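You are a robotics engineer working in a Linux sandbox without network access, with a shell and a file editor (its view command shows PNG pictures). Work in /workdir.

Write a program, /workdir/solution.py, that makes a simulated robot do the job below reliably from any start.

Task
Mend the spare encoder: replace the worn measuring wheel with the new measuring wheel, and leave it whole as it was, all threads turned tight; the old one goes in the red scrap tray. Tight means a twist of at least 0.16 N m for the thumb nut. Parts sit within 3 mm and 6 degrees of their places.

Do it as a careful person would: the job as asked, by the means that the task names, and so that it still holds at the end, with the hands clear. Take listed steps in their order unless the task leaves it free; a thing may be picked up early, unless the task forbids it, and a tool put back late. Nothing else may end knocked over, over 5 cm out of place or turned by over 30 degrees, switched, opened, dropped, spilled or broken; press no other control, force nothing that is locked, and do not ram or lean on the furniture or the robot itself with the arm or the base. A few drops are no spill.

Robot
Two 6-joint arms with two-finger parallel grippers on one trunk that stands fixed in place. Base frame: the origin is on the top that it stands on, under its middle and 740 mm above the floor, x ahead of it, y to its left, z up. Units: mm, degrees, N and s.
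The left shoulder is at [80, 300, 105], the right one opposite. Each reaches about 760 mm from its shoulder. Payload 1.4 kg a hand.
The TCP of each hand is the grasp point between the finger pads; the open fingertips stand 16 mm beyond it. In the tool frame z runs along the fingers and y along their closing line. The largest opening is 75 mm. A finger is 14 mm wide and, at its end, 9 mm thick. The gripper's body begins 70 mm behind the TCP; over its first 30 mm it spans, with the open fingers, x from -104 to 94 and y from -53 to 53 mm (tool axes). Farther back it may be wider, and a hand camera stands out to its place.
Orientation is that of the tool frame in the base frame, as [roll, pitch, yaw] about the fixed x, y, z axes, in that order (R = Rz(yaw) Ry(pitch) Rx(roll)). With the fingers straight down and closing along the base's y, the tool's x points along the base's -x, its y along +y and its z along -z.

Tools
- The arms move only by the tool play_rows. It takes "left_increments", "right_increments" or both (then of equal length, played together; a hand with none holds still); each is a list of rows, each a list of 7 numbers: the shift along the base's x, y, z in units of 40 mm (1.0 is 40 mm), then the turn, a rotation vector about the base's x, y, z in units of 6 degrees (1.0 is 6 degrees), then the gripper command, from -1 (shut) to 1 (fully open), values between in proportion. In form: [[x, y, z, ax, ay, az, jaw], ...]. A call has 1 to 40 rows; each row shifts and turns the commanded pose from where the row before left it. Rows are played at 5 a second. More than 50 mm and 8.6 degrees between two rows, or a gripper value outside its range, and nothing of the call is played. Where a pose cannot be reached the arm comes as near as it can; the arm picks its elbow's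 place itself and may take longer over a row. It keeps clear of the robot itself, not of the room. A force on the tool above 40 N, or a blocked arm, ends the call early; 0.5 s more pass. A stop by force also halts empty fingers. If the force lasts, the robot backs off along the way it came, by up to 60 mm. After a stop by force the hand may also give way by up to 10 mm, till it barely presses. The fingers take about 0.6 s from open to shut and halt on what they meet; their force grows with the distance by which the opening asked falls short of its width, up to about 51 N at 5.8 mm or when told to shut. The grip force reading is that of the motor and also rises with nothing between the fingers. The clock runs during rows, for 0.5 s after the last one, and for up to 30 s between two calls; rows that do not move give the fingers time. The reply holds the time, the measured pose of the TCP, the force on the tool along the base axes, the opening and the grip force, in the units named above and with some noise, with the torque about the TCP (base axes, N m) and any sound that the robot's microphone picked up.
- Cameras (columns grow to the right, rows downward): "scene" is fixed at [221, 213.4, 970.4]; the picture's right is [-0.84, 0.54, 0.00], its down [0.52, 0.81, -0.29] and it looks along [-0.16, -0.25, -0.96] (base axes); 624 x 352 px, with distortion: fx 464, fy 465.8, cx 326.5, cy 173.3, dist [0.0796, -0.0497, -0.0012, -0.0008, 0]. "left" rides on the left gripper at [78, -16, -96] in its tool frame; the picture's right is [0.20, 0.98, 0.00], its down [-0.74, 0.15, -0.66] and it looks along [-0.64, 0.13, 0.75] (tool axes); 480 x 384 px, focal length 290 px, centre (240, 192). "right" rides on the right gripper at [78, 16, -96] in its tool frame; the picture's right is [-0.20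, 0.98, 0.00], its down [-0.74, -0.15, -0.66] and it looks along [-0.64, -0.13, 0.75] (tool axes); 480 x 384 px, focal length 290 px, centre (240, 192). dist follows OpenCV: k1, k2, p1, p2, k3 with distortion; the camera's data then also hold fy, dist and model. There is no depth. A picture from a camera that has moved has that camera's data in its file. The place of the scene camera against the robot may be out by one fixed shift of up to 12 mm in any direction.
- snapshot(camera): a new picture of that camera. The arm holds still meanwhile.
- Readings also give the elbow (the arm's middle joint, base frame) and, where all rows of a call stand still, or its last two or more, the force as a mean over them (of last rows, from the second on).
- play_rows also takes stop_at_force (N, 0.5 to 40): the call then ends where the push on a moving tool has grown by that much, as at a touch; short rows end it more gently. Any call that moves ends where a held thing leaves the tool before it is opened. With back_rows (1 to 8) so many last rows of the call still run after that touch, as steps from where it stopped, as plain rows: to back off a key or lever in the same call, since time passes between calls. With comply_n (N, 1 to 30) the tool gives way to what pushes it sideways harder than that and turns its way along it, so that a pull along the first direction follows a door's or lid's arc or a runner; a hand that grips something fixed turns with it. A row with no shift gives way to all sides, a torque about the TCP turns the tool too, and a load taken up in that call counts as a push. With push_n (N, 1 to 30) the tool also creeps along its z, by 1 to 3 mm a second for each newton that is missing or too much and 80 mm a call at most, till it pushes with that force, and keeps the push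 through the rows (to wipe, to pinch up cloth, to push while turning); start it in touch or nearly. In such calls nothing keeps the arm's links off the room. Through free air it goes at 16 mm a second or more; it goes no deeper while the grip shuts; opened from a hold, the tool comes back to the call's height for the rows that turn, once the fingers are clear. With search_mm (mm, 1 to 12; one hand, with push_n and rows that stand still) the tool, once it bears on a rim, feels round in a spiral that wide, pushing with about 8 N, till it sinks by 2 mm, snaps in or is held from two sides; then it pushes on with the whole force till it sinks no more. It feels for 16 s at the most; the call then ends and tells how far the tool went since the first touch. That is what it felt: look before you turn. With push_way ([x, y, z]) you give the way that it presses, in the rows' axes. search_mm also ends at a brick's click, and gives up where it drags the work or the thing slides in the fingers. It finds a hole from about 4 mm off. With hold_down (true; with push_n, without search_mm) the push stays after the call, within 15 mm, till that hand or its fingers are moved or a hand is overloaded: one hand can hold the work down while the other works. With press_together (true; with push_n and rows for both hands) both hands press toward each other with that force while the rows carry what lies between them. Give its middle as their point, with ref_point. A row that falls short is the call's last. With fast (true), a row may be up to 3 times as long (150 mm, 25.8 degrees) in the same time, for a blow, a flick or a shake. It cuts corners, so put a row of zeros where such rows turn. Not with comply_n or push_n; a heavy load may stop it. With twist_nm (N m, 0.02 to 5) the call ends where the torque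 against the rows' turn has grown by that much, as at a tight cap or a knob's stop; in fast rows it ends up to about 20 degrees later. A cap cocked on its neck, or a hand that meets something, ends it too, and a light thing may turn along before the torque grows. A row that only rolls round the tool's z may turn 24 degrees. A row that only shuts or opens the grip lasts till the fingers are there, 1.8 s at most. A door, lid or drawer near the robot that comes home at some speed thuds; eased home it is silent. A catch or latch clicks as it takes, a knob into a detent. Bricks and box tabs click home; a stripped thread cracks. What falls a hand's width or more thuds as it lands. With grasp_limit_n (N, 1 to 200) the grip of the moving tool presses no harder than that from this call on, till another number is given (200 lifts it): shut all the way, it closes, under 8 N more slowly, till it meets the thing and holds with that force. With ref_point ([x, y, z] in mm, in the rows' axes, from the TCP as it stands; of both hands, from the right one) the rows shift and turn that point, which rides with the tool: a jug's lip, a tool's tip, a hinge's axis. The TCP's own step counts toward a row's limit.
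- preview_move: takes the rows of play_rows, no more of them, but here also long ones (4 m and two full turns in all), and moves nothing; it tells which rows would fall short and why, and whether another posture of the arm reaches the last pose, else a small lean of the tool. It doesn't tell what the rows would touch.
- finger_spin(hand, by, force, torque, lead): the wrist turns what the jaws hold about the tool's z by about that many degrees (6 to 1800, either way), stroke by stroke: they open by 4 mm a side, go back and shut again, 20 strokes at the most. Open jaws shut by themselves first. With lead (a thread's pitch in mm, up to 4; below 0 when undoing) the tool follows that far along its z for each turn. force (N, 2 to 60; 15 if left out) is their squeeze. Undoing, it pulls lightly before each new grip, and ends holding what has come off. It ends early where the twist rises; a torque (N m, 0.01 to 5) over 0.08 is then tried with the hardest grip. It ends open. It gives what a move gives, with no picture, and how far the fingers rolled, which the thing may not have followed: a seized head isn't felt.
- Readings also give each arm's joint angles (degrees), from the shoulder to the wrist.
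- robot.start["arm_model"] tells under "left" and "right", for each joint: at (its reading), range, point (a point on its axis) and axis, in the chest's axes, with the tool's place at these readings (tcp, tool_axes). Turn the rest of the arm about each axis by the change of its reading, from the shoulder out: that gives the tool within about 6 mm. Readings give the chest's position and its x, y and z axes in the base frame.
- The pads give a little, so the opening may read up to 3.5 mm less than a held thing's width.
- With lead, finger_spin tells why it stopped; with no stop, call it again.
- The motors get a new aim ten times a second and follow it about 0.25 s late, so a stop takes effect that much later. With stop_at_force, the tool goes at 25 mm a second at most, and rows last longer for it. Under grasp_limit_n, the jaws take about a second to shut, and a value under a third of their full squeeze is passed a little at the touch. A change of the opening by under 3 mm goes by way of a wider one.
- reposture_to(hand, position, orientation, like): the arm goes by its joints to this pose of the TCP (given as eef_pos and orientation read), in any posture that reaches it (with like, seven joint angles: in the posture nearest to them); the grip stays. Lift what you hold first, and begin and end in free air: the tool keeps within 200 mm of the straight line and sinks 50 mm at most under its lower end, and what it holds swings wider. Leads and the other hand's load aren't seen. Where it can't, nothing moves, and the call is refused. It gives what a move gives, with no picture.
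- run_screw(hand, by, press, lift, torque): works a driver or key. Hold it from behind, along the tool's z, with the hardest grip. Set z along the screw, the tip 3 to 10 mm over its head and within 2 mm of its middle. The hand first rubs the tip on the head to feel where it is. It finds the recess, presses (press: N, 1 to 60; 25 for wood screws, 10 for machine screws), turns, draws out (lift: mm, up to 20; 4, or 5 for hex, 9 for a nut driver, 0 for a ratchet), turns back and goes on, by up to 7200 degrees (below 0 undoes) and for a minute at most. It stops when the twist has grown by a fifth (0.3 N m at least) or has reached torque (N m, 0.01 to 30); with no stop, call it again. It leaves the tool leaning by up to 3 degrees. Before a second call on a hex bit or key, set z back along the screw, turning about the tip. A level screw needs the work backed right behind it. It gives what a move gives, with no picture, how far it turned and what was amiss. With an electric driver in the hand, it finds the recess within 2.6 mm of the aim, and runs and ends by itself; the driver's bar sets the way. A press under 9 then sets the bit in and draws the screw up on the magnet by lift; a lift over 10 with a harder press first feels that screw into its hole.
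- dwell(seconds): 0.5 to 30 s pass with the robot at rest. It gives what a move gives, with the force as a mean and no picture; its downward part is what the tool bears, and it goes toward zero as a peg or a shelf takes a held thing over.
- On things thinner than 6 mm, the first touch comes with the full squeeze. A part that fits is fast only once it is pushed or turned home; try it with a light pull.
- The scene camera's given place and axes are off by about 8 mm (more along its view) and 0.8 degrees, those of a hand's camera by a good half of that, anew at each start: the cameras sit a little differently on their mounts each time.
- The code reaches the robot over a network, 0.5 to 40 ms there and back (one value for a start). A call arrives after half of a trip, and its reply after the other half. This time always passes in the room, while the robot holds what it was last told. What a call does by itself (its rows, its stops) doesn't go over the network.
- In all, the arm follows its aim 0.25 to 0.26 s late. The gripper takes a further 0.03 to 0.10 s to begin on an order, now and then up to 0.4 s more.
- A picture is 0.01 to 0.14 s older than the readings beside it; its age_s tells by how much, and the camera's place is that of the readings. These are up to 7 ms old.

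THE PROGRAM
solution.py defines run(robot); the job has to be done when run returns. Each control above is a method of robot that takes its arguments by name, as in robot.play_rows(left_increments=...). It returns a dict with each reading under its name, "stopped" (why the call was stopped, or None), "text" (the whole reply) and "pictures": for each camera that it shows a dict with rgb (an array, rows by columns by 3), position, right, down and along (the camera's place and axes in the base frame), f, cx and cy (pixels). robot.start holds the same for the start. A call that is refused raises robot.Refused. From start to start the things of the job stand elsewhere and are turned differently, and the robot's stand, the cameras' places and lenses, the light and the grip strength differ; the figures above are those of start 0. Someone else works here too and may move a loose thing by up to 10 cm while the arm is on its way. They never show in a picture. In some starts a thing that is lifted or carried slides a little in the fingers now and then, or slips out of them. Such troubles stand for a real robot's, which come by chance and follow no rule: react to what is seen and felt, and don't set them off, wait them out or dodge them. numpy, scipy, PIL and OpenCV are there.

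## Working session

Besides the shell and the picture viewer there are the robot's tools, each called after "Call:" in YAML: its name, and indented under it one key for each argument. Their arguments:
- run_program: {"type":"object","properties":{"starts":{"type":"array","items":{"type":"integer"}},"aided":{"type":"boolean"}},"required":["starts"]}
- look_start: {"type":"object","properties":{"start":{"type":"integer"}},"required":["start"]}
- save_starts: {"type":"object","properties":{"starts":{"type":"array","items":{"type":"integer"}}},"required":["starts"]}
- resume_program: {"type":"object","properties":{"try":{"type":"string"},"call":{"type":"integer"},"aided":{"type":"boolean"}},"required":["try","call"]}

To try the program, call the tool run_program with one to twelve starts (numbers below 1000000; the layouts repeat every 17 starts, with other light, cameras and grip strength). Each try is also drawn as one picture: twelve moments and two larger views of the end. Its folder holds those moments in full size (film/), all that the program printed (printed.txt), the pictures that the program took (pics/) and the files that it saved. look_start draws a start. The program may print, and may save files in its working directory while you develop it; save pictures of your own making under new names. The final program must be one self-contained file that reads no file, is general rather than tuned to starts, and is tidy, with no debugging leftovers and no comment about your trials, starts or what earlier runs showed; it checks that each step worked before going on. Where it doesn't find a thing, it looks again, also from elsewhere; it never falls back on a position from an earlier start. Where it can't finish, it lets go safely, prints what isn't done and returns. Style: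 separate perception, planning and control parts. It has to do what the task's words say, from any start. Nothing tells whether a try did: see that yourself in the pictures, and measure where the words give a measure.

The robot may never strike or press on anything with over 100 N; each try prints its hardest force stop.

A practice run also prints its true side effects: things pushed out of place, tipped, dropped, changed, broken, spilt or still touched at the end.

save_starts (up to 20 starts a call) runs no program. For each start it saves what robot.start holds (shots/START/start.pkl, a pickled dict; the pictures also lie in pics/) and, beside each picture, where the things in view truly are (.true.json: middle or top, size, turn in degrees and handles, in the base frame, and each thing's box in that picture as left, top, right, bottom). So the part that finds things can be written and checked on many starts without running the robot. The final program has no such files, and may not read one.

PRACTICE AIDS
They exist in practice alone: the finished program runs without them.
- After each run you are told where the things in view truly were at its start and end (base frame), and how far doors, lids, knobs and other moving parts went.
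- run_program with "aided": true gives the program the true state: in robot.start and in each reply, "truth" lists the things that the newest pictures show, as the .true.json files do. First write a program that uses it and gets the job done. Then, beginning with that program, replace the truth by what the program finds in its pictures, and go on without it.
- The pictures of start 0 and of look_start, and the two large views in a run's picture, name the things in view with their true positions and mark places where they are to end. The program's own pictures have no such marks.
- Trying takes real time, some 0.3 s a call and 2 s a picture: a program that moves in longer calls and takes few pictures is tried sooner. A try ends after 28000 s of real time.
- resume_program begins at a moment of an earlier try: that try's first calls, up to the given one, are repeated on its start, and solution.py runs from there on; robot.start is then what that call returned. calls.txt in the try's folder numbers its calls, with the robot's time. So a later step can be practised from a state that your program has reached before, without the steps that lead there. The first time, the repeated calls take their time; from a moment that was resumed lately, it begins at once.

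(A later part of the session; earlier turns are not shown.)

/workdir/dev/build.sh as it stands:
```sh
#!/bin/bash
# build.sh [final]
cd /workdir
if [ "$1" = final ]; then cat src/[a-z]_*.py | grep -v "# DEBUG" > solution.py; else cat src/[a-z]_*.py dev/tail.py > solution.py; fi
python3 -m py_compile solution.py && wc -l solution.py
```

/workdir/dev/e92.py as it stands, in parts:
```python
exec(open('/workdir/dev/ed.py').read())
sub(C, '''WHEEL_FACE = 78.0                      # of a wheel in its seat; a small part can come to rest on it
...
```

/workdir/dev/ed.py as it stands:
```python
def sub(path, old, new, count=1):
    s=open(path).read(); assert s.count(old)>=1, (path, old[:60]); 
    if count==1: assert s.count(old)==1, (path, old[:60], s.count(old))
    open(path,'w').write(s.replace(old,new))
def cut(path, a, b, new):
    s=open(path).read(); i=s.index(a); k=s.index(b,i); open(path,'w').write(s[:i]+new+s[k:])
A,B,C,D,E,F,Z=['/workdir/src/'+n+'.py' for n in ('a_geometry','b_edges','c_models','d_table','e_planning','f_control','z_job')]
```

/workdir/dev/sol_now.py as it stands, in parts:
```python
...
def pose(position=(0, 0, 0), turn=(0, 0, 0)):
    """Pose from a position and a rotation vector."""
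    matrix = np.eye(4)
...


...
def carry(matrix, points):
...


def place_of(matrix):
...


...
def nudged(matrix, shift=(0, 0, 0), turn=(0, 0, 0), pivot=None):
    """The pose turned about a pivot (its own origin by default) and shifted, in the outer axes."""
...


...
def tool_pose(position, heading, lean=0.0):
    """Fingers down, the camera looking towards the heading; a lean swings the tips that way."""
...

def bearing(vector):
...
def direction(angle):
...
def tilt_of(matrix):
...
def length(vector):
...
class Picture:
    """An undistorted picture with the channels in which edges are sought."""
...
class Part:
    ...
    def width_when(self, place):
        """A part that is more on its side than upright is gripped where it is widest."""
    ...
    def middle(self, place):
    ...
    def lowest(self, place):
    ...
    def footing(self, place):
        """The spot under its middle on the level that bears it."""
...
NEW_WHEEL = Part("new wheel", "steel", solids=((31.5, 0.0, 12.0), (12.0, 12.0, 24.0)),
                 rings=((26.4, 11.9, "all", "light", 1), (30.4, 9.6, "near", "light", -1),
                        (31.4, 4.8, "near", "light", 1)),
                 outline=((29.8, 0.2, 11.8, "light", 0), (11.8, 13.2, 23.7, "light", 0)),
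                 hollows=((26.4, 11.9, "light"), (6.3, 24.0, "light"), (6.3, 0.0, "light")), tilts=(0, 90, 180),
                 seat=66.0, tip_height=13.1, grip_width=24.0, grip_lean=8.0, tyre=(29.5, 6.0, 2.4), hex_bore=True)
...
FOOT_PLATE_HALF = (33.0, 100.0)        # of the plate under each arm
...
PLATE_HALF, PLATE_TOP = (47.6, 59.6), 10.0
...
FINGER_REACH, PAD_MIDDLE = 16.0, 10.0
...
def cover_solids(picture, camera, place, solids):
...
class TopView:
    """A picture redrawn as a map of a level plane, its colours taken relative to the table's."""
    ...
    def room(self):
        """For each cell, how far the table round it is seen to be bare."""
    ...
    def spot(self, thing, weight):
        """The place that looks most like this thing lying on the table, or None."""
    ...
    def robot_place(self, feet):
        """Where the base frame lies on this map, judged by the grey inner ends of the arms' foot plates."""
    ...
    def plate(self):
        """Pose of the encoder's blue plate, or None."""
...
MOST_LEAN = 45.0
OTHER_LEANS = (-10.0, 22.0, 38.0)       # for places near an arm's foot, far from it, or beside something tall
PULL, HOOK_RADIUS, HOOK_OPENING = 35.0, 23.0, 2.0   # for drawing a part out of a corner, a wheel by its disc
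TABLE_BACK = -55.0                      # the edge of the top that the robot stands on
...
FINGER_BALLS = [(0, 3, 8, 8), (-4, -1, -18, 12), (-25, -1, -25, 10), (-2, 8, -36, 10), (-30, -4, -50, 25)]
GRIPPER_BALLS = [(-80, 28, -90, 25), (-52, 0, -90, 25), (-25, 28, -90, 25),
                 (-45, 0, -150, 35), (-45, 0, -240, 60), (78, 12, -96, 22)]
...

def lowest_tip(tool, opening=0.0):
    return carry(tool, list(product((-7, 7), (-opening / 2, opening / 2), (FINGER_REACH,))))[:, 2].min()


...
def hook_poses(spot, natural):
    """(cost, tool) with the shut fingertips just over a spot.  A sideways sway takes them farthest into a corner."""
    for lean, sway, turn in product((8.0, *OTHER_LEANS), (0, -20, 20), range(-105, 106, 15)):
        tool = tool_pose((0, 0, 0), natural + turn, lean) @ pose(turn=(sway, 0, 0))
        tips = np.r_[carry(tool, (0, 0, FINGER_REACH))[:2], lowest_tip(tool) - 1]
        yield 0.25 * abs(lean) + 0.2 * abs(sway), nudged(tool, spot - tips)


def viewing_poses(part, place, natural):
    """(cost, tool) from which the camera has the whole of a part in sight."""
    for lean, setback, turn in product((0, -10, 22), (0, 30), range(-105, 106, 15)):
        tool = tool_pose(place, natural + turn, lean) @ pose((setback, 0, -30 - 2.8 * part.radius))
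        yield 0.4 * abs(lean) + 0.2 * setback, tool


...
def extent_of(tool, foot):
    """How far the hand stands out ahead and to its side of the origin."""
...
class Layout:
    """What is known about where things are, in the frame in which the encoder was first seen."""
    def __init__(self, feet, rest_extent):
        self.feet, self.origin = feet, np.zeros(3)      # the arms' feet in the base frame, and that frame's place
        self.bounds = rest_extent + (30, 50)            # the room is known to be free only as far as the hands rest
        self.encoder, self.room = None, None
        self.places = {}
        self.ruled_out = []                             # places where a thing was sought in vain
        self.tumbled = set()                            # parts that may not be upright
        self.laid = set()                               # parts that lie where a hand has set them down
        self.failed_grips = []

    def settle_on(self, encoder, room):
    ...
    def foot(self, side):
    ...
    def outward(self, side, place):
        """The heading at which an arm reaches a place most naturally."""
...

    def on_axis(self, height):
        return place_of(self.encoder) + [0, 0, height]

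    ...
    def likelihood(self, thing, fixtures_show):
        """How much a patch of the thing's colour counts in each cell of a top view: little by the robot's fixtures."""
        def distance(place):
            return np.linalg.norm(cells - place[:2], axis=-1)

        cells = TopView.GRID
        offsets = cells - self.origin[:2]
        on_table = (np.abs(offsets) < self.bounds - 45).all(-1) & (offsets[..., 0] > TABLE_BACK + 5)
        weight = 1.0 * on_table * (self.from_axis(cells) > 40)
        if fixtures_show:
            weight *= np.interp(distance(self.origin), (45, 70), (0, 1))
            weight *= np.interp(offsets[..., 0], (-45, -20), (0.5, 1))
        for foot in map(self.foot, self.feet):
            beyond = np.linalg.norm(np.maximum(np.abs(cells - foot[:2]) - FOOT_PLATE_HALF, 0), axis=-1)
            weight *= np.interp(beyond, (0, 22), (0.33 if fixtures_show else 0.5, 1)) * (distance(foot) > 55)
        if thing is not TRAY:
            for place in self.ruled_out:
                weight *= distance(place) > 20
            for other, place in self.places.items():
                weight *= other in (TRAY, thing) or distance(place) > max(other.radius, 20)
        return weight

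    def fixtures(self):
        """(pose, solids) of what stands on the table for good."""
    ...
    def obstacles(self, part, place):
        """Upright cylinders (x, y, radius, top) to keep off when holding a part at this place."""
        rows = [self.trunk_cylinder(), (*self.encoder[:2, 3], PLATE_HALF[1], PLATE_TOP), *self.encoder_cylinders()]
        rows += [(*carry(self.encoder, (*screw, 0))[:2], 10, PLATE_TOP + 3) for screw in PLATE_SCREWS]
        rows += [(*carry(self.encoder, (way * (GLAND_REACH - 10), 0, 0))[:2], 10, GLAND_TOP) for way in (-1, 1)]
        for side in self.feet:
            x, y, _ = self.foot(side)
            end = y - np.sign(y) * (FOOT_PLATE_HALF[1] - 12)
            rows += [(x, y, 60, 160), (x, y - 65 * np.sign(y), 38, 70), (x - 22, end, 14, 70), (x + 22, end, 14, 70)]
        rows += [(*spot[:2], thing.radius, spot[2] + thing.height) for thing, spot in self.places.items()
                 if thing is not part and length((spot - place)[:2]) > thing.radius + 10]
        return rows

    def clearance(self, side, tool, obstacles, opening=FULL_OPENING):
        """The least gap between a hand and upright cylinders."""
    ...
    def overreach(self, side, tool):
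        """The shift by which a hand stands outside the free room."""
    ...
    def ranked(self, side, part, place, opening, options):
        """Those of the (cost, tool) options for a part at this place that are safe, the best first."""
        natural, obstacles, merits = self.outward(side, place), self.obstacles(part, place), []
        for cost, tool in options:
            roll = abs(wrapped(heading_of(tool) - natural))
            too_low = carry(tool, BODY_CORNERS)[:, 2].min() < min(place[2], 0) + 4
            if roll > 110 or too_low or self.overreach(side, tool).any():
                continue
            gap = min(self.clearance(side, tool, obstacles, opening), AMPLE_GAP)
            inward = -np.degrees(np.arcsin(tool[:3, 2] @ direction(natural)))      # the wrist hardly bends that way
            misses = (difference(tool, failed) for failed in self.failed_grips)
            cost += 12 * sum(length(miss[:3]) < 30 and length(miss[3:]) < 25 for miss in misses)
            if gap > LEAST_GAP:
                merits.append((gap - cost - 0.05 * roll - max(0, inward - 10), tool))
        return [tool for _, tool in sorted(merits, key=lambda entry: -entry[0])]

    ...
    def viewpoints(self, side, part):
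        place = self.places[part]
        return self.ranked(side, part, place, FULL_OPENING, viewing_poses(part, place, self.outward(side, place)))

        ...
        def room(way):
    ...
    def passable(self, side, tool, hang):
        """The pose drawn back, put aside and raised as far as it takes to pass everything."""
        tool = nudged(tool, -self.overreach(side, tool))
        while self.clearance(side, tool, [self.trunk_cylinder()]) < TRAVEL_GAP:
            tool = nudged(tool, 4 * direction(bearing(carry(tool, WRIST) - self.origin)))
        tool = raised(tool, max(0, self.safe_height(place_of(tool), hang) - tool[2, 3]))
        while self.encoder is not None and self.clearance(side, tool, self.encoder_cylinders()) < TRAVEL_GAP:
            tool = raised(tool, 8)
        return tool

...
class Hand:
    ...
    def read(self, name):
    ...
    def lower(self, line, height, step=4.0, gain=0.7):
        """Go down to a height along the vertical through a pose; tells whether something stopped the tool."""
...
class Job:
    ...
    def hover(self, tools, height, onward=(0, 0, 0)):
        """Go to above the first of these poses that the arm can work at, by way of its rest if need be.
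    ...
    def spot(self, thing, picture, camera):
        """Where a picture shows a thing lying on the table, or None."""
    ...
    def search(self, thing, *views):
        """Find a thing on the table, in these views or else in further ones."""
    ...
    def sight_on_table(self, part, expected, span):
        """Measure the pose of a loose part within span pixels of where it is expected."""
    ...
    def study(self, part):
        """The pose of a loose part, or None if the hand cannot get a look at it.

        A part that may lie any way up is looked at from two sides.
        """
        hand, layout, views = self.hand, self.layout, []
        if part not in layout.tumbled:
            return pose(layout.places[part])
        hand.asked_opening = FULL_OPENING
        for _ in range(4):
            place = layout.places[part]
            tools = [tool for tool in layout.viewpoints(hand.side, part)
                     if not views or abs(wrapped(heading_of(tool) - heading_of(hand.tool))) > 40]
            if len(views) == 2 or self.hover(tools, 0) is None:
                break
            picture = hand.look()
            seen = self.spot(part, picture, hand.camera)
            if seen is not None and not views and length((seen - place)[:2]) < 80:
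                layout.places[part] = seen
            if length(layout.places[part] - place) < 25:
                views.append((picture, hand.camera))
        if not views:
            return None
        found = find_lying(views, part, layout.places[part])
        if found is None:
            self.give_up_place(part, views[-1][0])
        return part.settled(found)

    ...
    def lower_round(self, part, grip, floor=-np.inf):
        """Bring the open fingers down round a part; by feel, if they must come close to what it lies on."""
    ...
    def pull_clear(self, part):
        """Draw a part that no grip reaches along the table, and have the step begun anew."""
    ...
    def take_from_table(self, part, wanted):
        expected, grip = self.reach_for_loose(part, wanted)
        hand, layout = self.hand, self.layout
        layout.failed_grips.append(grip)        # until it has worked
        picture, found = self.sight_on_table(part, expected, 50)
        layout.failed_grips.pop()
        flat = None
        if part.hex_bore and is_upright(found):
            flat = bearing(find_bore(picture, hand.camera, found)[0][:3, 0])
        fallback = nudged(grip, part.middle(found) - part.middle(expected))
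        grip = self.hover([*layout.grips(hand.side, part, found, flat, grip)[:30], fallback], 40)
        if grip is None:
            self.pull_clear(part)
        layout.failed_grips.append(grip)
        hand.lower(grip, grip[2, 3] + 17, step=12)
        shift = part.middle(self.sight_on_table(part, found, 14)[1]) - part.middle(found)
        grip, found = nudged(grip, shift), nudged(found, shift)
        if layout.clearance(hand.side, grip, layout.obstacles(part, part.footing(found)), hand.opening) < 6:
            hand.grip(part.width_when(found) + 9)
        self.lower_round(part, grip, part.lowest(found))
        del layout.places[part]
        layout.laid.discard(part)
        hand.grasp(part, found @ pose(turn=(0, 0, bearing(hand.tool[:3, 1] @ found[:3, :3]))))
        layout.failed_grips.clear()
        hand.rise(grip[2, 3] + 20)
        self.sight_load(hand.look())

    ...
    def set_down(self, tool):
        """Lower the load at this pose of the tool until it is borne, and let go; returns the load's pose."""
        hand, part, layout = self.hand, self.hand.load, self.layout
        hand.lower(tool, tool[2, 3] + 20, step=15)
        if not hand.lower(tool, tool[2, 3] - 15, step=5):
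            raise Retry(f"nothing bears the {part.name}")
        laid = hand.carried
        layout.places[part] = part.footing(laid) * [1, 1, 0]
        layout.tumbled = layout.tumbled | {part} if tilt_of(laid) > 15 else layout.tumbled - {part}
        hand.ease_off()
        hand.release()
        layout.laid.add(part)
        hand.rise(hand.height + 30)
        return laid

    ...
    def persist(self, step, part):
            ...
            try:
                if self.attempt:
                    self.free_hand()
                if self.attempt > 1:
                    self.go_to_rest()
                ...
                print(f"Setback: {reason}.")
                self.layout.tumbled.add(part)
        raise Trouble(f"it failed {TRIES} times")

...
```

```bash
cd /workdir; grep -n "^##\|look<" runs/063_start434/trace.txt | grep -A400 "spot scrap tray" | grep -v "rise\|fix\|reach_for_seated\|visit_enc" | sed -n 12,100p | cut -c1-190
```

```text
218:## held worn wheel 1.0 34 [ 3.2  0.  28.5] [-8.   0.1]
219:## bore in hand 1.9 18.9
220:## spot scrap tray [ 221.2 -159.1    0. ] 0.84
222:## hover right [ 220.5 -159.5   32.6] heading 0 lean 8 rank 0
224:180 look<put_in_tray<scrap<persist right 
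225:## held worn wheel 1.0 34 [ 3.2  0.  28.5] [-8.  -0.2]
226:## bore in hand 0.2 18.7
227:## spot scrap tray [ 221.9 -160.3    0. ] 0.85
240:## set down [ 221.7 -159.8   -1.7] 0
249:201 look<sight_on_table<put_in_tray<scrap<persist right 
250:## table worn wheel [ 218.6 -163.3   -1.5] 1 70 1.0 48
251:## spot scrap tray [ 227.1 -156.4    0. ] 0.54
255:## hover left [178.1 227.8  29.9] heading -60 lean 8 rank 0
257:206 look<sight_on_table<take_from_table<take<fit<per left 
258:## table new wheel [153.5 246.4  -0.9] 0 121 0.05 4
259:## spot new wheel None 0.2
260:## Setback: the new wheel is not where it was.
265:## spindle new wheel [ 0.1 -0.5  3.8  0.1  3.   0. ] 0.2 17
269:## spot new wheel [116.5 291.4   0. ] 0.86
271:## hover left [135.6 283.9 116.4] heading 0 lean -10 rank 0
273:215 look<study<reach_for_loose<take_from_table<take< left 
274:## spot new wheel [117.7 296.4   0. ] 0.52
287:## lying new wheel [(21, 19, 164), (21, 19, 158), (17, 10, 55), (16, 11, 67), (10, 37, -165), (8, 152, -178), (8, 158, -106)] [109.3 299.4  -5.9] [np.float64(0.7)]
317:## hover left [137.3 290.3 116.4] heading 0 lean -10 rank 0
319:258 look<study<pull_clear<reach_for_loose<take_from_ left 
320:## spot new wheel [119.2 294.9   0. ] 0.36
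333:## lying new wheel [(25, 2, -5), (19, 17, 140), (19, 20, 173), (12, 96, -94), (9, 92, 108), (9, 87, 90), (8, 149, -117)] [110.4 299.4   4.1] [np.float64(0.77)]
506:## hover left [138.2 293.8  34.4] heading -43 lean -11 rank 21
508:444 look<sight_on_table<pull_clear<reach_for_loose<t left 
509:## table new wheel [112.4 299.9  -1.4] 2 -67 0.89 71
517:## hooked [-0.4  0.1 -3.6 -0.1 -0.   0.2] 8.7 [ 1.  -0.3  0. ]
539:## Setback: the new wheel had first to be drawn out of a corner.
545:## hover left [146.3 289.8 116.8] heading 0 lean 0 rank 0
547:479 look<study<reach_for_loose<take_from_table<take< left 
548:## spot new wheel None 0.02
550:## hover left [156.3 271.9 115. ] heading -38 lean -10 rank 0
552:482 look<study<reach_for_loose<take_from_table<take< left 
553:## spot new wheel [113.8 302.2   0. ] 0.62
554:## lying new wheel [(4, 96, -32), (4, 93, -12), (1, 95, -29), (1, 98, 19), (-1, 32, 42), (-1, 85, -12), (-1, 43, -78)] [115.5 290.6   1.6] [np.float64(0.42)]
555:## spot new wheel [113.8 302.2   0. ] 0.62
556:## Setback: the new wheel is not where it was.
560:## hover left [133.7 297.6 116.4] heading 0 lean -10 rank 0
562:487 look<study<reach_for_loose<take_from_table<take< left 
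563:## spot new wheel None 0.32
576:## lying new wheel [(13, 16, 144), (13, 15, 79), (8, 136, -48), (8, 132, 96), (7, 89, 104), (7, 92, -30), (7, 147, 110)] [105.9 300.9  -5.2] [np.float64(0.67)]
602:## hover left [133.7 297.6 116.4] heading 0 lean -10 rank 0
604:526 look<study<pull_clear<reach_for_loose<take_from_ left 
605:## spot new wheel None 0.19
618:## lying new wheel [(12, 92, -21), (12, 95, -24), (12, 14, 122), (10, 89, 103), (6, 53, -89), (6, 45, -78), (6, 58, 130)] [111.9 296.6  -2. ] [np.float64(0.6)]
622:## hover left [114.7 296.4  78.9] heading 14 lean -10 rank 2
624:## Setback: the left arm did not get through (stopped in row 10 (left hand): the arm was blocked (arm near the robot's body); the commanded pose is now the measured one).
628:## hover left [133.7 297.6 116.4] heading 0 lean -10 rank 0
630:547 look<study<reach_for_loose<take_from_table<take< left 
631:## spot new wheel [114.  298.9   0. ] 0.48
644:## lying new wheel [(19, 21, -175), (17, 11, 53), (12, 28, -159), (9, 128, 46), (9, 156, -96), (9, 9, 68), (8, 157, -107)] [104.6 301.1  -2.9] [np.float64(0.66)]
671:## hover left [133.7 293.3 116.4] heading 0 lean -10 rank 0
673:587 look<study<pull_clear<reach_for_loose<take_from_ left 
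674:## spot new wheel [114.9 298.2   0. ] 0.47
687:## lying new wheel [(20, 10, 71), (18, 16, 140), (16, 10, 45), (16, 19, 172), (10, 154, -12), (8, 154, 69), (8, 89, 103)] [107.2 302.1   0.9] [np.float64(0.65)]
757:## Setback: what looks like the new wheel lies out of reach.
762:## spindle new wheel [-0.1  0.7 -2.4  0.1  1.8  0. ] 0.2 17
766:## spot new wheel [109.3 278.7   0. ] 0.64
768:## hover left [126.5 267.4 116.4] heading 0 lean -10 rank 0
770:677 look<study<reach_for_loose<take_from_table<take< left 
771:## spot new wheel [125. 280.   0.] 0.37
773:## hover left [144.5 286.5 116.4] heading 37 lean -10 rank 0
775:680 look<study<reach_for_loose<take_from_table<take< left 
776:## spot new wheel [ 99. 285.   0.] 0.4
777:## lying new wheel [(48, 2, -24), (28, 17, 168), (28, 17, 161), (27, 11, 62), (19, 28, -77), (18, 161, 172), (18, 34, -167)] [111.  301.1  -0.8] [np.float64(0.88)]
778:## lying new wheel [(125, 2, -22), (106, 1, -17), (105, 2, -15), (105, 1, -23), (60, 9, -60), (48, 17, -151), (27, 148, 42)] [107.5 300.6  -3.7] [np.float64(0.85)]
793:## hover right [152.6 213.4  98.4] heading 34 lean 22 rank 11
795:696 look<study<reach_for_loose<take_from_table<take< right 
796:## spot new wheel [129. 313.   0.] 0.51
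854:## hover left [129.  313.  118.2] heading 0 lean 0 rank 0
856:755 look<study<pull_clear<reach_for_loose<take_from_ left 
857:## spot new wheel None 0.03
863:## hover left [142.8 297.8 116.4] heading -36 lean -10 rank 0
865:762 look<study<pull_clear<reach_for_loose<take_from_ left 
866:## spot new wheel None 0.26
867:## lying new wheel [(0, 0, 0), (0, 180, 0), (0, 90, -90), (0, 90, -75), (0, 90, -60), (0, 90, -45), (0, 90, -30)] [129. 313.   0.] [np.float64(0.0)]
868:## spot new wheel None 0.26
869:## Setback: the new wheel is not where it was.
876:## spindle new wheel [-0.3  0.5 -3.4  0.7  2.2 -0. ] 0.26 22
880:## spot new wheel [109.3 278.7   0. ] 0.64
882:## hover left [126.5 267.4 116.4] heading 0 lean -10 rank 0
884:773 look<study<reach_for_loose<take_from_table<take< left 
885:## spot new wheel [125. 280.   0.] 0.38
887:## hover left [144.5 286.5 116.4] heading 37 lean -10 rank 0
889:776 look<study<reach_for_loose<take_from_table<take< left 
```

```bash
cd /workdir; cat > dev/t102.py <<'E'
import sys, pickle, json, glob, re; sys.path.insert(0, 'dev')
from sol_now import *
np.set_printoptions(precision=1, suppress=True, linewidth=170)
errs = []
for n in range(37):
    try: start = pickle.load(open(f'shots/{n}/start.pkl', 'rb'))
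    except Exception: continue
    tr = json.load(open(glob.glob(f'shots/{n}/**/*scene.true.json', recursive=True)[0])); tr = tr['things'] if isinstance(tr, dict) else tr
    true = [t['centre'] for t in tr if t['name'].startswith('new')][0]
    feet = {s: np.array(start['arm_model'][s]['point'][0], float) * [1, 1, 0] for s in ('left', 'right')}
    lay = Layout(feet, extent_of(tool_pose((305, 296, 127), 0), feet['left']))
    pic = Picture(start['pictures']['scene']); lay.origin = TopView(pic, pic.stated_pose, 0).robot_place(feet.values())
    view = TopView(pic, pic.stated_pose, PLATE_TOP); plate = view.plate(); lay.settle_on(plate, view.room())
    for place, solids in lay.fixtures(): cover_solids(pic, pic.stated_pose, place, solids)
    view = TopView(pic, pic.stated_pose, 12); p = view.spot(NEW_WHEEL, lay.likelihood(NEW_WHEEL, view.fixtures_show))
    if p is not None: errs.append((p - lay.origin - true)[:2]); print(n, true, errs[-1], feet['left'], (place_of(plate) - lay.origin - (130, 30, 0))[:2])
print(np.mean(errs, 0), np.std(errs, 0))
ds = []
for f in sorted(glob.glob('runs/06[34]*/trace.txt')):
    t = open(f).read(); num = lambda m: np.array(m.split(), float)
    a = num(re.search(r'spot new wheel \[(.*?)\]', t)[1]); b = num(re.search(r'table new wheel \[(.*?)\]', t)[1]); ds.append((b - a)[:2])
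    print(f[5:17], a, ds[-1])
E
python3 dev/t102.py
```

```text
0 [151.0, 184.0, 12.0] [0.4 1. ] [ 60. 300.  -0.] [0. 1.]
1 [198.0, 184.0, 12.0] [ 0.4 -1. ] [ 60. 300.  -0.] [-1.  0.]
2 [172.0, 182.0, 12.0] [-3. -3.] [ 60. 300.  -0.] [-2.  0.]
3 [-1.0, 140.0, 12.0] [-1. -2.] [ 60. 300.  -0.] [0. 1.]
4 [203.0, 171.0, 12.0] [0. 0.] [ 60. 300.  -0.] [0. 1.]
5 [142.0, 167.0, 12.0] [0. 0.] [ 60. 300.  -0.] [0. 0.]
6 [122.0, 191.0, 12.0] [-0.7 -2.3] [ 60. 300.  -0.] [ 0.3 -0.3]
7 [32.0, 167.0, 12.0] [-3.  0.] [ 60. 300.  -0.] [0. 1.]
8 [25.0, 147.0, 12.0] [-1.   0.6] [ 60. 300.  -0.] [0. 0.]
9 [191.0, 211.0, 12.0] [-5.   0.4] [ 60. 300.  -0.] [-1.  0.]
10 [165.0, 234.0, 12.0] [2.9 2. ] [ 60. 300.  -0.] [2.2 0.1]
11 [217.0, 192.0, 12.0] [-1.6 -3. ] [ 60. 300.  -0.] [ 0. -1.]
12 [38.0, 120.0, 12.0] [-2.3 -1.5] [ 60. 300.  -0.] [-1.  0.]
13 [14.0, 150.0, 12.0] [1.8 1.2] [ 60. 300.  -0.] [1. 0.]
14 [12.0, 148.0, 12.0] [ 1.  -0.9] [ 60. 300.  -0.] [ 0.3 -0.3]
15 [101.0, 147.0, 12.0] [-2.4  1. ] [ 60. 300.  -0.] [0. 1.]
16 [45.0, 153.0, 12.0] [-0.8 -4.2] [ 60. 300.  -0.] [-1.  0.]
17 [151.0, 184.0, 12.0] [ 2. -3.] [ 60. 300.  -0.] [ 0.3 -1.3]
18 [198.0, 184.0, 12.0] [-3.  -3.6] [ 60. 300.  -0.] [-1. -1.]
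19 [172.0, 182.0, 12.0] [ 0.7 -2.9] [ 60. 300.  -0.] [0. 0.]
20 [-1.0, 140.0, 12.0] [ 0.1 -1.4] [ 60. 300.  -0.] [ 1.7 -0.7]
21 [203.0, 171.0, 12.0] [ 0.  -1.6] [ 60. 300.  -0.] [0. 0.]
22 [142.0, 167.0, 12.0] [-3.4 -2. ] [ 60. 300.  -0.] [-0.7  0.7]
23 [122.0, 191.0, 12.0] [ 3.  -5.4] [ 60. 300.  -0.] [ 1. -2.]
24 [32.0, 167.0, 12.0] [ 0.3 -1.7] [ 60. 300.  -0.] [ 0.3 -0.7]
25 [25.0, 147.0, 12.0] [-1.  -5.7] [ 60. 300.  -0.] [-1.  -0.5]
26 [191.0, 211.0, 12.0] [1.6 1. ] [ 60. 300.  -0.] [1. 0.]
27 [165.0, 234.0, 12.0] [ 1. -1.] [ 60. 300.  -0.] [0. 0.]
28 [217.0, 192.0, 12.0] [-2.4  0. ] [ 60. 300.  -0.] [-1.  0.]
29 [38.0, 120.0, 12.0] [-1.2 -0.3] [ 60. 300.  -0.] [ 0.  -0.5]
30 [14.0, 150.0, 12.0] [ 2. -1.] [ 60. 300.  -0.] [0.2 0.2]
31 [12.0, 148.0, 12.0] [-0.9  1.3] [ 60. 300.  -0.] [0. 2.]
32 [101.0, 147.0, 12.0] [-0.7 -0.8] [ 60. 300.  -0.] [ 0. -1.]
33 [45.0, 153.0, 12.0] [-0.7 -1.1] [ 60. 300.  -0.] [0.3 0.3]
34 [151.0, 184.0, 12.0] [ 0.7 -3.8] [ 60. 300.  -0.] [-0.2 -1.6]
35 [198.0, 184.0, 12.0] [-2.  1.] [ 60. 300.  -0.] [0. 2.]
36 [172.0, 182.0, 12.0] [-0.7 -2.7] [ 60. 300.  -0.] [-0.3 -1.5]
[-0.5 -1.3] [1.8 1.9]
063_start432 [ 41.3 163.6   0. ] [-3.8  0.7]
063_start433 [ 26.8 174.8   0. ] [-6.8  0.3]
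063_start434 [178.  226.4   0. ] [-24.5  20. ]
063_start435 [165.2 247.2   0. ] [-3.2 -0.8]
063_start436 [204. 172.   0.] [-3.  -3.3]
063_start437 [ 42.2 109.8   0. ] [-27.9  -0.7]
063_start438 [ 30.  147.6   0. ] [14.1  1. ]
063_start439 [-10.6 145.8   0. ] [-7.8  2.7]
063_start440 [114. 148.   0.] [-0.9  1. ]
063_start441 [ 29.3 159.1   0. ] [-1.8  0.8]
063_start442 [156.4 184.4   0. ] [-0.9  0.2]
063_start443 [189.2 175.2   0. ] [-5.9 -0.4]
064_start444 [196.  180.4   0. ] [-4.3 -1. ]
064_start445 [  3.6 126.4   0. ] [-0.7  0.5]
064_start446 [206.2 151.9   0. ] [ 0.8 -0.9]
064_start447 [144. 172.   0.] [1.3 3.9]
064_start448 [126. 186.   0.] [4.4 6.2]
064_start449 [ 50. 155.   0.] [-3.4  0.2]
064_start450 [ 29.1 133.7   0. ] [-9.6  6.7]
064_start451 [187.3 219.6   0. ] [ 1.4 -3. ]
064_start452 [166.3 208.    0. ] [-0.6 -1.1]
064_start453 [221.  184.4   0. ] [-5.7 -2.1]
064_start454 [ 28.5 137.1   0. ] [17.5 12.2]
064_start455 [ 25.8 167.    0. ] [3.3 1.8]
```

```bash
cd /workdir; cat > dev/e100.py <<'E'
exec(open('/workdir/dev/ed.py').read())
sub(E, '''OTHER_LEANS = (-10.0, 22.0, 38.0)       # for places near an arm's foot, far from it, or beside something tall
''', '''OTHER_LEANS = (-42.0, -30.0, -10.0, 22.0, 38.0)     # for places near an arm's foot, far from it, or by something tall
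FOOT_BERTH, SHOULDER_BERTH = 52.0, 110.0            # of a passing TCP from a foot plate, and of a camera from the arm
''')
sub(E, '''        tips = np.r_[carry(tool, (0, 0, FINGER_REACH))[:2], lowest_tip(tool) - 1]
        yield 0.25 * abs(lean) + 0.2 * abs(sway), nudged(tool, spot - tips)
''', '''        corners = tip_corners(tool, 20)
        bearing_corners = corners[corners[:, 2] < corners[:, 2].min() + 1.5]
        yield 0.25 * abs(lean) + 0.2 * abs(sway), nudged(tool, spot - bearing_corners.mean(0) + [0, 0, 1])
''')
sub(E, '''def lowest_tip(tool, opening=0.0):
    return carry(tool, list(product((-7, 7), (-opening / 2, opening / 2), (FINGER_REACH,))))[:, 2].min()
''', '''def tip_corners(tool, width):
    return carry(tool, list(product((-7, 7), (-width / 2, width / 2), (FINGER_REACH,))))


def lowest_tip(tool, opening=0.0):
    return tip_corners(tool, opening)[:, 2].min()
''')
sub(E, '''def viewing_poses(part, place, natural):
    """(cost, tool) from which the camera has the whole of a part in sight."""
    for lean, setback, turn in product((0, -10, 22), (0, 30), range(-105, 106, 15)):
        tool = tool_pose(place, natural + turn, lean) @ pose((setback, 0, -30 - 2.8 * part.radius))
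        yield 0.4 * abs(lean) + 0.2 * setback, tool
''', '''def viewing_poses(part, place, foot):
    """(cost, tool) from which the camera has the whole of a part in sight, past the shoulder over this foot."""
    for lean, setback, turn in product((0, -10, -25, 22), (0, 30), range(-105, 106, 15)):
        tool = tool_pose(place, bearing(place - foot) + turn, lean) @ pose((setback, 0, -30 - 2.8 * part.radius))
        screened = max(0, SHOULDER_BERTH - length((carry(tool, CAMERA_PLACE) - foot)[:2]))
        yield 0.4 * abs(lean) + 0.2 * setback + 0.5 * screened, tool
''')
sub(E, '''viewing_poses(part, place, self.outward(side, place)))''', '''viewing_poses(part, place, self.foot(side)))''')
sub(E, '''GRIPPER_BALLS = [(-80''', '''CAMERA_PLACE = (78, 0, -96)
GRIPPER_BALLS = [(-80''')
sub(E, '''        self.tumbled = set()                            # parts that may not be upright
''', '''        self.upright = {NEW_WHEEL}                      # parts that are known to lie the right way up
''')
sub(E, '''    def on_axis(self, height):''', '''    def beyond_plate(self, side, places):
        """How far level places lie outside the plate under an arm, along x and y."""
        offsets = places - self.foot(side)[:2]
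        return offsets - np.clip(offsets, np.negative(FOOT_PLATE_HALF), FOOT_PLATE_HALF)

    def on_axis(self, height):''')
sub(E, '''        for foot in map(self.foot, self.feet):
            beyond = np.linalg.norm(np.maximum(np.abs(cells - foot[:2]) - FOOT_PLATE_HALF, 0), axis=-1)
            weight *= np.interp(beyond, (0, 22), (0.33 if fixtures_show else 0.5, 1)) * (distance(foot) > 55)
''', '''        for side in self.feet:
            beyond = np.linalg.norm(self.beyond_plate(side, cells), axis=-1)
            weight *= np.interp(beyond, (0, 22), (0.33 if fixtures_show else 0.5, 1)) * (distance(self.foot(side)) > 55)
''')
sub(E, '''        for cost, tool in options:
            roll = abs(''', '''        easy_inward = np.interp(length(place - self.foot(side)), (130, 350), (40, 10))     # the wrist bends no farther
        for cost, tool in options:
            roll = abs(''')
sub(E, '''      # the wrist hardly bends that way
''', '''
''')
sub(E, "max(0, inward - 10), tool", "max(0, inward - easy_inward), tool")
sub(E, '''        tool = nudged(tool, -self.overreach(side, tool))
        while''', '''        for beyond in (self.beyond_plate(other, tool[:2, 3]) for other in self.feet):
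            if 0 < length(beyond) < FOOT_BERTH:
                tool = nudged(tool, (FOOT_BERTH - length(beyond)) * direction(bearing(beyond)))
        tool = nudged(tool, -self.overreach(side, tool))
        while''')
sub(Z, '''        if part not in layout.tumbled:''', '''        if part in layout.upright:''')
sub(Z, '''        layout.tumbled = layout.tumbled | {part} if tilt_of(laid) > 15 else layout.tumbled - {part}
''', '''        if tilt_of(laid) < 15:
            layout.upright.add(part)
''')
sub(Z, '''        layout.laid.discard(part)
''', '''        layout.laid.discard(part)
        layout.upright.discard(part)
''')
sub(Z, '''                self.layout.tumbled.add(part)
''', '''                if self.attempt:
                    self.layout.upright.discard(part)
''')
cut(Z, '''        fallback = nudged(grip, part.middle(found)''', '''        self.lower_round(part, grip, part.lowest(found))''', '''        shift = part.middle(found) - part.middle(expected)
        drift = shift * [1, 1, 0] * (length(shift[:2]) < 12)       # so small a shift is rather the arm's error
        grips = layout.grips(hand.side, part, nudged(found, -drift), flat, grip)[:30]
        grip = self.hover([*(nudged(tool, drift) for tool in grips), nudged(grip, shift)], 40)
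        if grip is None:
            self.pull_clear(part)
        layout.failed_grips.append(grip)
        gap = layout.clearance(hand.side, nudged(grip, -drift), layout.obstacles(part, part.footing(found)), hand.opening)
        print("modelled gap", part.name, round(gap, 1))  # DEBUG
        hand.lower(grip, grip[2, 3] + 17, step=12)
        shift = part.middle(self.sight_on_table(part, found, 14)[1]) - part.middle(found)
        grip, found = nudged(grip, shift), nudged(found, shift)
        if gap < 6:
            hand.grip(part.width_when(found) + 9)
''')
E
python3 dev/e100.py; grep -n "tumbled" src/*.py dev/*.py | grep -v "^dev/[est]" | cut -c1-140; dev/build.sh; awk 'length>120 && !/DEBUG/' src/*.py
```

```text
src/e_planning.py:72:def tumbled_grips(part, found):
src/e_planning.py:272:            options = tumbled_grips(part, found)
dev/nookdrop.py:26:                job.withdraw(); job.go_to_rest(); lay.tumbled.add(part)
dev/wheeldrop.py:26:                job.withdraw(); job.go_to_rest(); lay.tumbled.add(part)
2105 solution.py
        gap = layout.clearance(hand.side, nudged(grip, -drift), layout.obstacles(part, part.footing(found)), hand.opening)
```

```bash
cd /workdir; cat > dev/e101.py <<'E'
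exec(open('/workdir/dev/ed.py').read())
sub(Z, '''        gap = layout.clearance(hand.side, nudged(grip, -drift), layout.obstacles(part, part.footing(found)), hand.opening)
''', '''        obstacles = layout.obstacles(part, part.footing(found))
        gap = layout.clearance(hand.side, nudged(grip, -drift), obstacles, hand.opening)
''')
E
python3 dev/e101.py; sed -i 's/lay.tumbled.add(part)/lay.upright.discard(part)/' dev/nookdrop.py dev/wheeldrop.py; dev/build.sh
```

```text
2106 solution.py
```

Call:
run_program:
  starts: [434,425,432,449,415,381,431,448,435,441,433,397]

```text
start 434: the program ran to its end; ended at 798 s after 427 calls; force stops 0; side effects: none; picture: runs/066_start434/film.png
truly, at the start (base frame, mm): new measuring wheel middle [191.0, 211.0, 12.0], turned -37.0 degrees; clamp washer middle [130.0, 30.0, 95.0], turned -90.0 degrees; thumb nut middle [130.0, 30.0, 111.0], turned -90.0 degrees; worn measuring wheel middle [130.0, 30.0, 78.0], turned -90.0 degrees; red scrap tray top [222.0, -174.0, 4.0], turned -104.0 degrees; scrap tray middle [222.0, -174.0, 14.0], turned -104.0 degrees
truly, at the end (base frame, mm): new measuring wheel middle [130.0, 30.0, 78.0], turned 30.0 degrees; clamp washer middle [130.0, 30.0, 95.0], turned -98.0 degrees; thumb nut middle [130.0, 30.0, 111.0], turned 29.0 degrees; worn measuring wheel middle [224.0, -176.0, 16.0], turned -114.0 degrees; red scrap tray top [222.0, -174.0, 4.0], turned -104.0 degrees; scrap tray middle [222.0, -174.0, 14.0], turned -104.0 degrees
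Setback: the new wheel slipped out of the fingers.
Done: the new wheel is on, the thumb nut is tight and the worn wheel is in the tray.

start 425: the program ran to its end; ended at 689 s after 388 calls; force stops 0; side effects: none; picture: runs/066_start425/film.png
truly, at the start (base frame, mm): new measuring wheel middle [151.0, 184.0, 12.0], turned -57.0 degrees; clamp washer middle [130.0, 30.0, 95.0], turned -90.0 degrees; thumb nut middle [130.0, 30.0, 111.0], turned -90.0 degrees; worn measuring wheel middle [130.0, 30.0, 78.0], turned -90.0 degrees; red scrap tray top [245.0, -165.0, 4.0], turned -91.0 degrees; scrap tray middle [245.0, -165.0, 14.0], turned -91.0 degrees
truly, at the end (base frame, mm): new measuring wheel middle [130.0, 30.0, 78.0], turned -33.0 degrees; clamp washer middle [130.0, 30.0, 95.0], turned -97.0 degrees; thumb nut middle [130.0, 30.0, 111.0], turned 27.0 degrees; worn measuring wheel middle [250.0, -167.0, 16.0], turned -113.0 degrees; red scrap tray top [245.0, -165.0, 4.0], turned -91.0 degrees; scrap tray middle [245.0, -165.0, 14.0], turned -91.0 degrees
Done: the new wheel is on, the thumb nut is tight and the worn wheel is in the tray.

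start 432: the program ran to its end; ended at 833 s after 739 calls; force stops 0; side effects: none; picture: runs/066_start432/film.png
truly, at the start (base frame, mm): new measuring wheel middle [32.0, 167.0, 12.0], turned -81.0 degrees; clamp washer middle [130.0, 30.0, 95.0], turned -90.0 degrees; thumb nut middle [130.0, 30.0, 111.0], turned -90.0 degrees; worn measuring wheel middle [130.0, 30.0, 78.0], turned -90.0 degrees; red scrap tray top [203.0, -133.0, 4.0], turned -91.0 degrees; scrap tray middle [203.0, -133.0, 14.0], turned -91.0 degrees
truly, at the end (base frame, mm): new measuring wheel middle [130.0, 30.0, 78.0], turned -90.0 degrees; clamp washer middle [130.0, 30.0, 95.0], turned -98.0 degrees; thumb nut middle [130.0, 30.0, 111.0], turned 11.0 degrees; worn measuring wheel middle [206.0, -132.0, 16.0], turned -101.0 degrees; red scrap tray top [203.0, -133.0, 4.0], turned -91.0 degrees; scrap tray middle [203.0, -133.0, 14.0], turned -91.0 degrees
Setback: the fingers did not get down to the new wheel.
Setback: the new wheel slipped out of the fingers.
Setback: the new wheel is not where it was.
Done: the new wheel is on, the thumb nut is tight and the worn wheel is in the tray.

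start 449: the program ran to its end; ended at 829 s after 619 calls; force stops 0; side effects: none; picture: runs/066_start449/film.png
truly, at the start (base frame, mm): new measuring wheel middle [32.0, 167.0, 12.0], turned -81.0 degrees; thumb nut middle [130.0, 30.0, 111.0], turned -90.0 degrees; worn measuring wheel middle [130.0, 30.0, 78.0], turned -90.0 degrees; red scrap tray top [203.0, -133.0, 4.0], turned -91.0 degrees; scrap tray middle [203.0, -133.0, 14.0], turned -91.0 degrees
truly, at the end (base frame, mm): new measuring wheel middle [130.0, 30.0, 78.0], turned -149.0 degrees; clamp washer middle [129.0, 30.0, 95.0], turned -96.0 degrees; thumb nut middle [130.0, 30.0, 111.0], turned 29.0 degrees; worn measuring wheel middle [206.0, -134.0, 16.0], turned -101.0 degrees; red scrap tray top [203.0, -133.0, 4.0], turned -91.0 degrees; scrap tray middle [203.0, -133.0, 14.0], turned -91.0 degrees
Setback: the fingers did not get down to the new wheel.
Setback: the fingers did not get down to the new wheel.
Setback: the new wheel had first to be drawn out of a corner.
Done: the new wheel is on, the thumb nut is tight and the worn wheel is in the tray.

start 415: the program ran to its end; ended at 661 s after 426 calls; force stops 0; side effects: none; picture: runs/066_start415/film.png
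truly, at the start (base frame, mm): new measuring wheel middle [32.0, 167.0, 12.0], turned -81.0 degrees; clamp washer middle [130.0, 30.0, 95.0], turned -90.0 degrees; thumb nut middle [130.0, 30.0, 111.0], turned -90.0 degrees; worn measuring wheel middle [130.0, 30.0, 78.0], turned -90.0 degrees; red scrap tray top [203.0, -133.0, 4.0], turned -91.0 degrees; scrap tray middle [203.0, -133.0, 14.0], turned -91.0 degrees
truly, at the end (base frame, mm): new measuring wheel middle [130.0, 30.0, 78.0], turned -30.0 degrees; clamp washer middle [130.0, 31.0, 95.0], turned -99.0 degrees; thumb nut middle [130.0, 30.0, 111.0], turned 12.0 degrees; worn measuring wheel middle [207.0, -132.0, 16.0], turned -101.0 degrees; red scrap tray top [203.0, -133.0, 4.0], turned -91.0 degrees; scrap tray middle [203.0, -133.0, 14.0], turned -91.0 degrees
Setback: the new wheel has slid in the fingers.
Done: the new wheel is on, the thumb nut is tight and the worn wheel is in the tray.

start 381: the program ran to its end; ended at 729 s after 430 calls; force stops 0; side effects: none; picture: runs/066_start381/film.png
truly, at the start (base frame, mm): new measuring wheel middle [32.0, 167.0, 12.0], turned -81.0 degrees; thumb nut middle [130.0, 30.0, 111.0], turned -90.0 degrees; worn measuring wheel middle [130.0, 30.0, 78.0], turned -90.0 degrees; red scrap tray top [203.0, -133.0, 4.0], turned -91.0 degrees; scrap tray middle [203.0, -133.0, 14.0], turned -91.0 degrees
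truly, at the end (base frame, mm): new measuring wheel middle [130.0, 30.0, 78.0], turned -30.0 degrees; clamp washer middle [130.0, 31.0, 95.0], turned -69.0 degrees; thumb nut middle [130.0, 30.0, 111.0], turned 26.0 degrees; worn measuring wheel middle [207.0, -132.0, 16.0], turned -101.0 degrees; red scrap tray top [203.0, -133.0, 4.0], turned -91.0 degrees; scrap tray middle [203.0, -133.0, 14.0], turned -91.0 degrees
Setback: the new wheel has slid in the fingers.
Setback: the washer is not where it was.
Done: the new wheel is on, the thumb nut is tight and the worn wheel is in the tray.

start 431: the program ran to its end; ended at 730 s after 445 calls; force stops 0; side effects: none; picture: runs/066_start431/film.png
truly, at the start (base frame, mm): new measuring wheel middle [122.0, 191.0, 12.0], turned -83.0 degrees; clamp washer middle [130.0, 30.0, 95.0], turned -90.0 degrees; thumb nut middle [130.0, 30.0, 111.0], turned -90.0 degrees; worn measuring wheel middle [130.0, 30.0, 78.0], turned -90.0 degrees; red scrap tray top [222.0, -146.0, 4.0], turned -88.0 degrees; scrap tray middle [222.0, -146.0, 14.0], turned -88.0 degrees
truly, at the end (base frame, mm): new measuring wheel middle [130.0, 30.0, 78.0], turned 30.0 degrees; clamp washer middle [130.0, 30.0, 95.0], turned -94.0 degrees; thumb nut middle [130.0, 30.0, 111.0], turned 33.0 degrees; worn measuring wheel middle [224.0, -148.0, 16.0], turned -103.0 degrees; red scrap tray top [222.0, -146.0, 4.0], turned -88.0 degrees; scrap tray middle [222.0, -146.0, 14.0], turned -88.0 degrees
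Done: the new wheel is on, the thumb nut is tight and the worn wheel is in the tray.

start 448: the program ran to its end; ended at 769 s after 432 calls; force stops 0; side effects: none; picture: runs/066_start448/film.png
truly, at the start (base frame, mm): new measuring wheel middle [122.0, 191.0, 12.0], turned -83.0 degrees; thumb nut middle [130.0, 30.0, 111.0], turned -90.0 degrees; worn measuring wheel middle [130.0, 30.0, 78.0], turned -90.0 degrees; red scrap tray top [222.0, -146.0, 4.0], turned -88.0 degrees; scrap tray middle [222.0, -146.0, 14.0], turned -88.0 degrees
truly, at the end (base frame, mm): new measuring wheel middle [130.0, 30.0, 78.0], turned -149.0 degrees; clamp washer middle [130.0, 31.0, 95.0], turned -98.0 degrees; thumb nut middle [130.0, 30.0, 111.0], turned 35.0 degrees; worn measuring wheel middle [224.0, -147.0, 16.0], turned -106.0 degrees; red scrap tray top [222.0, -146.0, 4.0], turned -88.0 degrees; scrap tray middle [222.0, -146.0, 14.0], turned -88.0 degrees
Done: the new wheel is on, the thumb nut is tight and the worn wheel is in the tray.

start 435: the program ran to its end; ended at 705 s after 392 calls; force stops 0; side effects: none; picture: runs/066_start435/film.png
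truly, at the start (base frame, mm): new measuring wheel middle [165.0, 234.0, 12.0], turned -79.0 degrees; clamp washer middle [130.0, 30.0, 95.0], turned -90.0 degrees; thumb nut middle [130.0, 30.0, 111.0], turned -90.0 degrees; worn measuring wheel middle [130.0, 30.0, 78.0], turned -90.0 degrees; red scrap tray top [239.0, -118.0, 4.0], turned -91.0 degrees; scrap tray middle [239.0, -118.0, 14.0], turned -91.0 degrees
truly, at the end (base frame, mm): new measuring wheel middle [130.0, 30.0, 78.0], turned -30.0 degrees; clamp washer middle [129.0, 30.0, 95.0], turned -97.0 degrees; thumb nut middle [130.0, 30.0, 111.0], turned 6.0 degrees; worn measuring wheel middle [246.0, -119.0, 16.0], turned -103.0 degrees; red scrap tray top [239.0, -118.0, 4.0], turned -91.0 degrees; scrap tray middle [239.0, -118.0, 14.0], turned -91.0 degrees
Done: the new wheel is on, the thumb nut is tight and the worn wheel is in the tray.

start 441: the program ran to its end; ended at 731 s after 622 calls; force stops 0; side effects: none; picture: runs/066_start441/film.png
truly, at the start (base frame, mm): new measuring wheel middle [45.0, 153.0, 12.0], turned -36.0 degrees; thumb nut middle [130.0, 30.0, 111.0], turned -90.0 degrees; worn measuring wheel middle [130.0, 30.0, 78.0], turned -90.0 degrees; red scrap tray top [167.0, -160.0, 4.0], turned -97.0 degrees; scrap tray middle [167.0, -160.0, 14.0], turned -97.0 degrees
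truly, at the end (base frame, mm): new measuring wheel middle [130.0, 30.0, 78.0], turned 28.0 degrees; clamp washer middle [130.0, 29.0, 95.0], turned -97.0 degrees; thumb nut middle [130.0, 30.0, 111.0], turned 24.0 degrees; worn measuring wheel middle [177.0, -169.0, 16.0], turned -143.0 degrees; red scrap tray top [167.0, -160.0, 4.0], turned -97.0 degrees; scrap tray middle [167.0, -160.0, 14.0], turned -97.0 degrees
Done: the new wheel is on, the thumb nut is tight and the worn wheel is in the tray.

start 433: the program ran to its end; ended at 678 s after 388 calls; force stops 0; side effects: none; picture: runs/066_start433/film.png
truly, at the start (base frame, mm): new measuring wheel middle [25.0, 147.0, 12.0], turned -57.0 degrees; thumb nut middle [130.0, 30.0, 111.0], turned -90.0 degrees; worn measuring wheel middle [130.0, 30.0, 78.0], turned -90.0 degrees; red scrap tray top [245.0, -125.0, 4.0], turned -105.0 degrees; scrap tray middle [245.0, -125.0, 14.0], turned -105.0 degrees
truly, at the end (base frame, mm): new measuring wheel middle [130.0, 30.0, 78.0], turned 88.0 degrees; clamp washer middle [129.0, 30.0, 95.0], turned -99.0 degrees; thumb nut middle [130.0, 30.0, 111.0], turned 0.0 degrees; worn measuring wheel middle [245.0, -131.0, 16.0], turned -107.0 degrees; red scrap tray top [245.0, -125.0, 4.0], turned -105.0 degrees; scrap tray middle [245.0, -125.0, 14.0], turned -105.0 degrees
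Done: the new wheel is on, the thumb nut is tight and the worn wheel is in the tray.

start 397: the program ran to its end; ended at 712 s after 445 calls; force stops 0; side effects: none; picture: runs/066_start397/film.png
truly, at the start (base frame, mm): new measuring wheel middle [122.0, 191.0, 12.0], turned -83.0 degrees; clamp washer middle [130.0, 30.0, 95.0], turned -90.0 degrees; thumb nut middle [130.0, 30.0, 111.0], turned -90.0 degrees; worn measuring wheel middle [130.0, 30.0, 78.0], turned -90.0 degrees; red scrap tray top [222.0, -146.0, 4.0], turned -88.0 degrees; scrap tray middle [222.0, -146.0, 14.0], turned -88.0 degrees
truly, at the end (base frame, mm): new measuring wheel middle [130.0, 30.0, 78.0], turned 31.0 degrees; clamp washer middle [129.0, 30.0, 95.0], turned -98.0 degrees; thumb nut middle [130.0, 30.0, 111.0], turned 28.0 degrees; worn measuring wheel middle [222.0, -148.0, 16.0], turned -106.0 degrees; red scrap tray top [222.0, -146.0, 4.0], turned -88.0 degrees; scrap tray middle [222.0, -146.0, 14.0], turned -88.0 degrees
Done: the new wheel is on, the thumb nut is tight and the worn wheel is in the tray.
```

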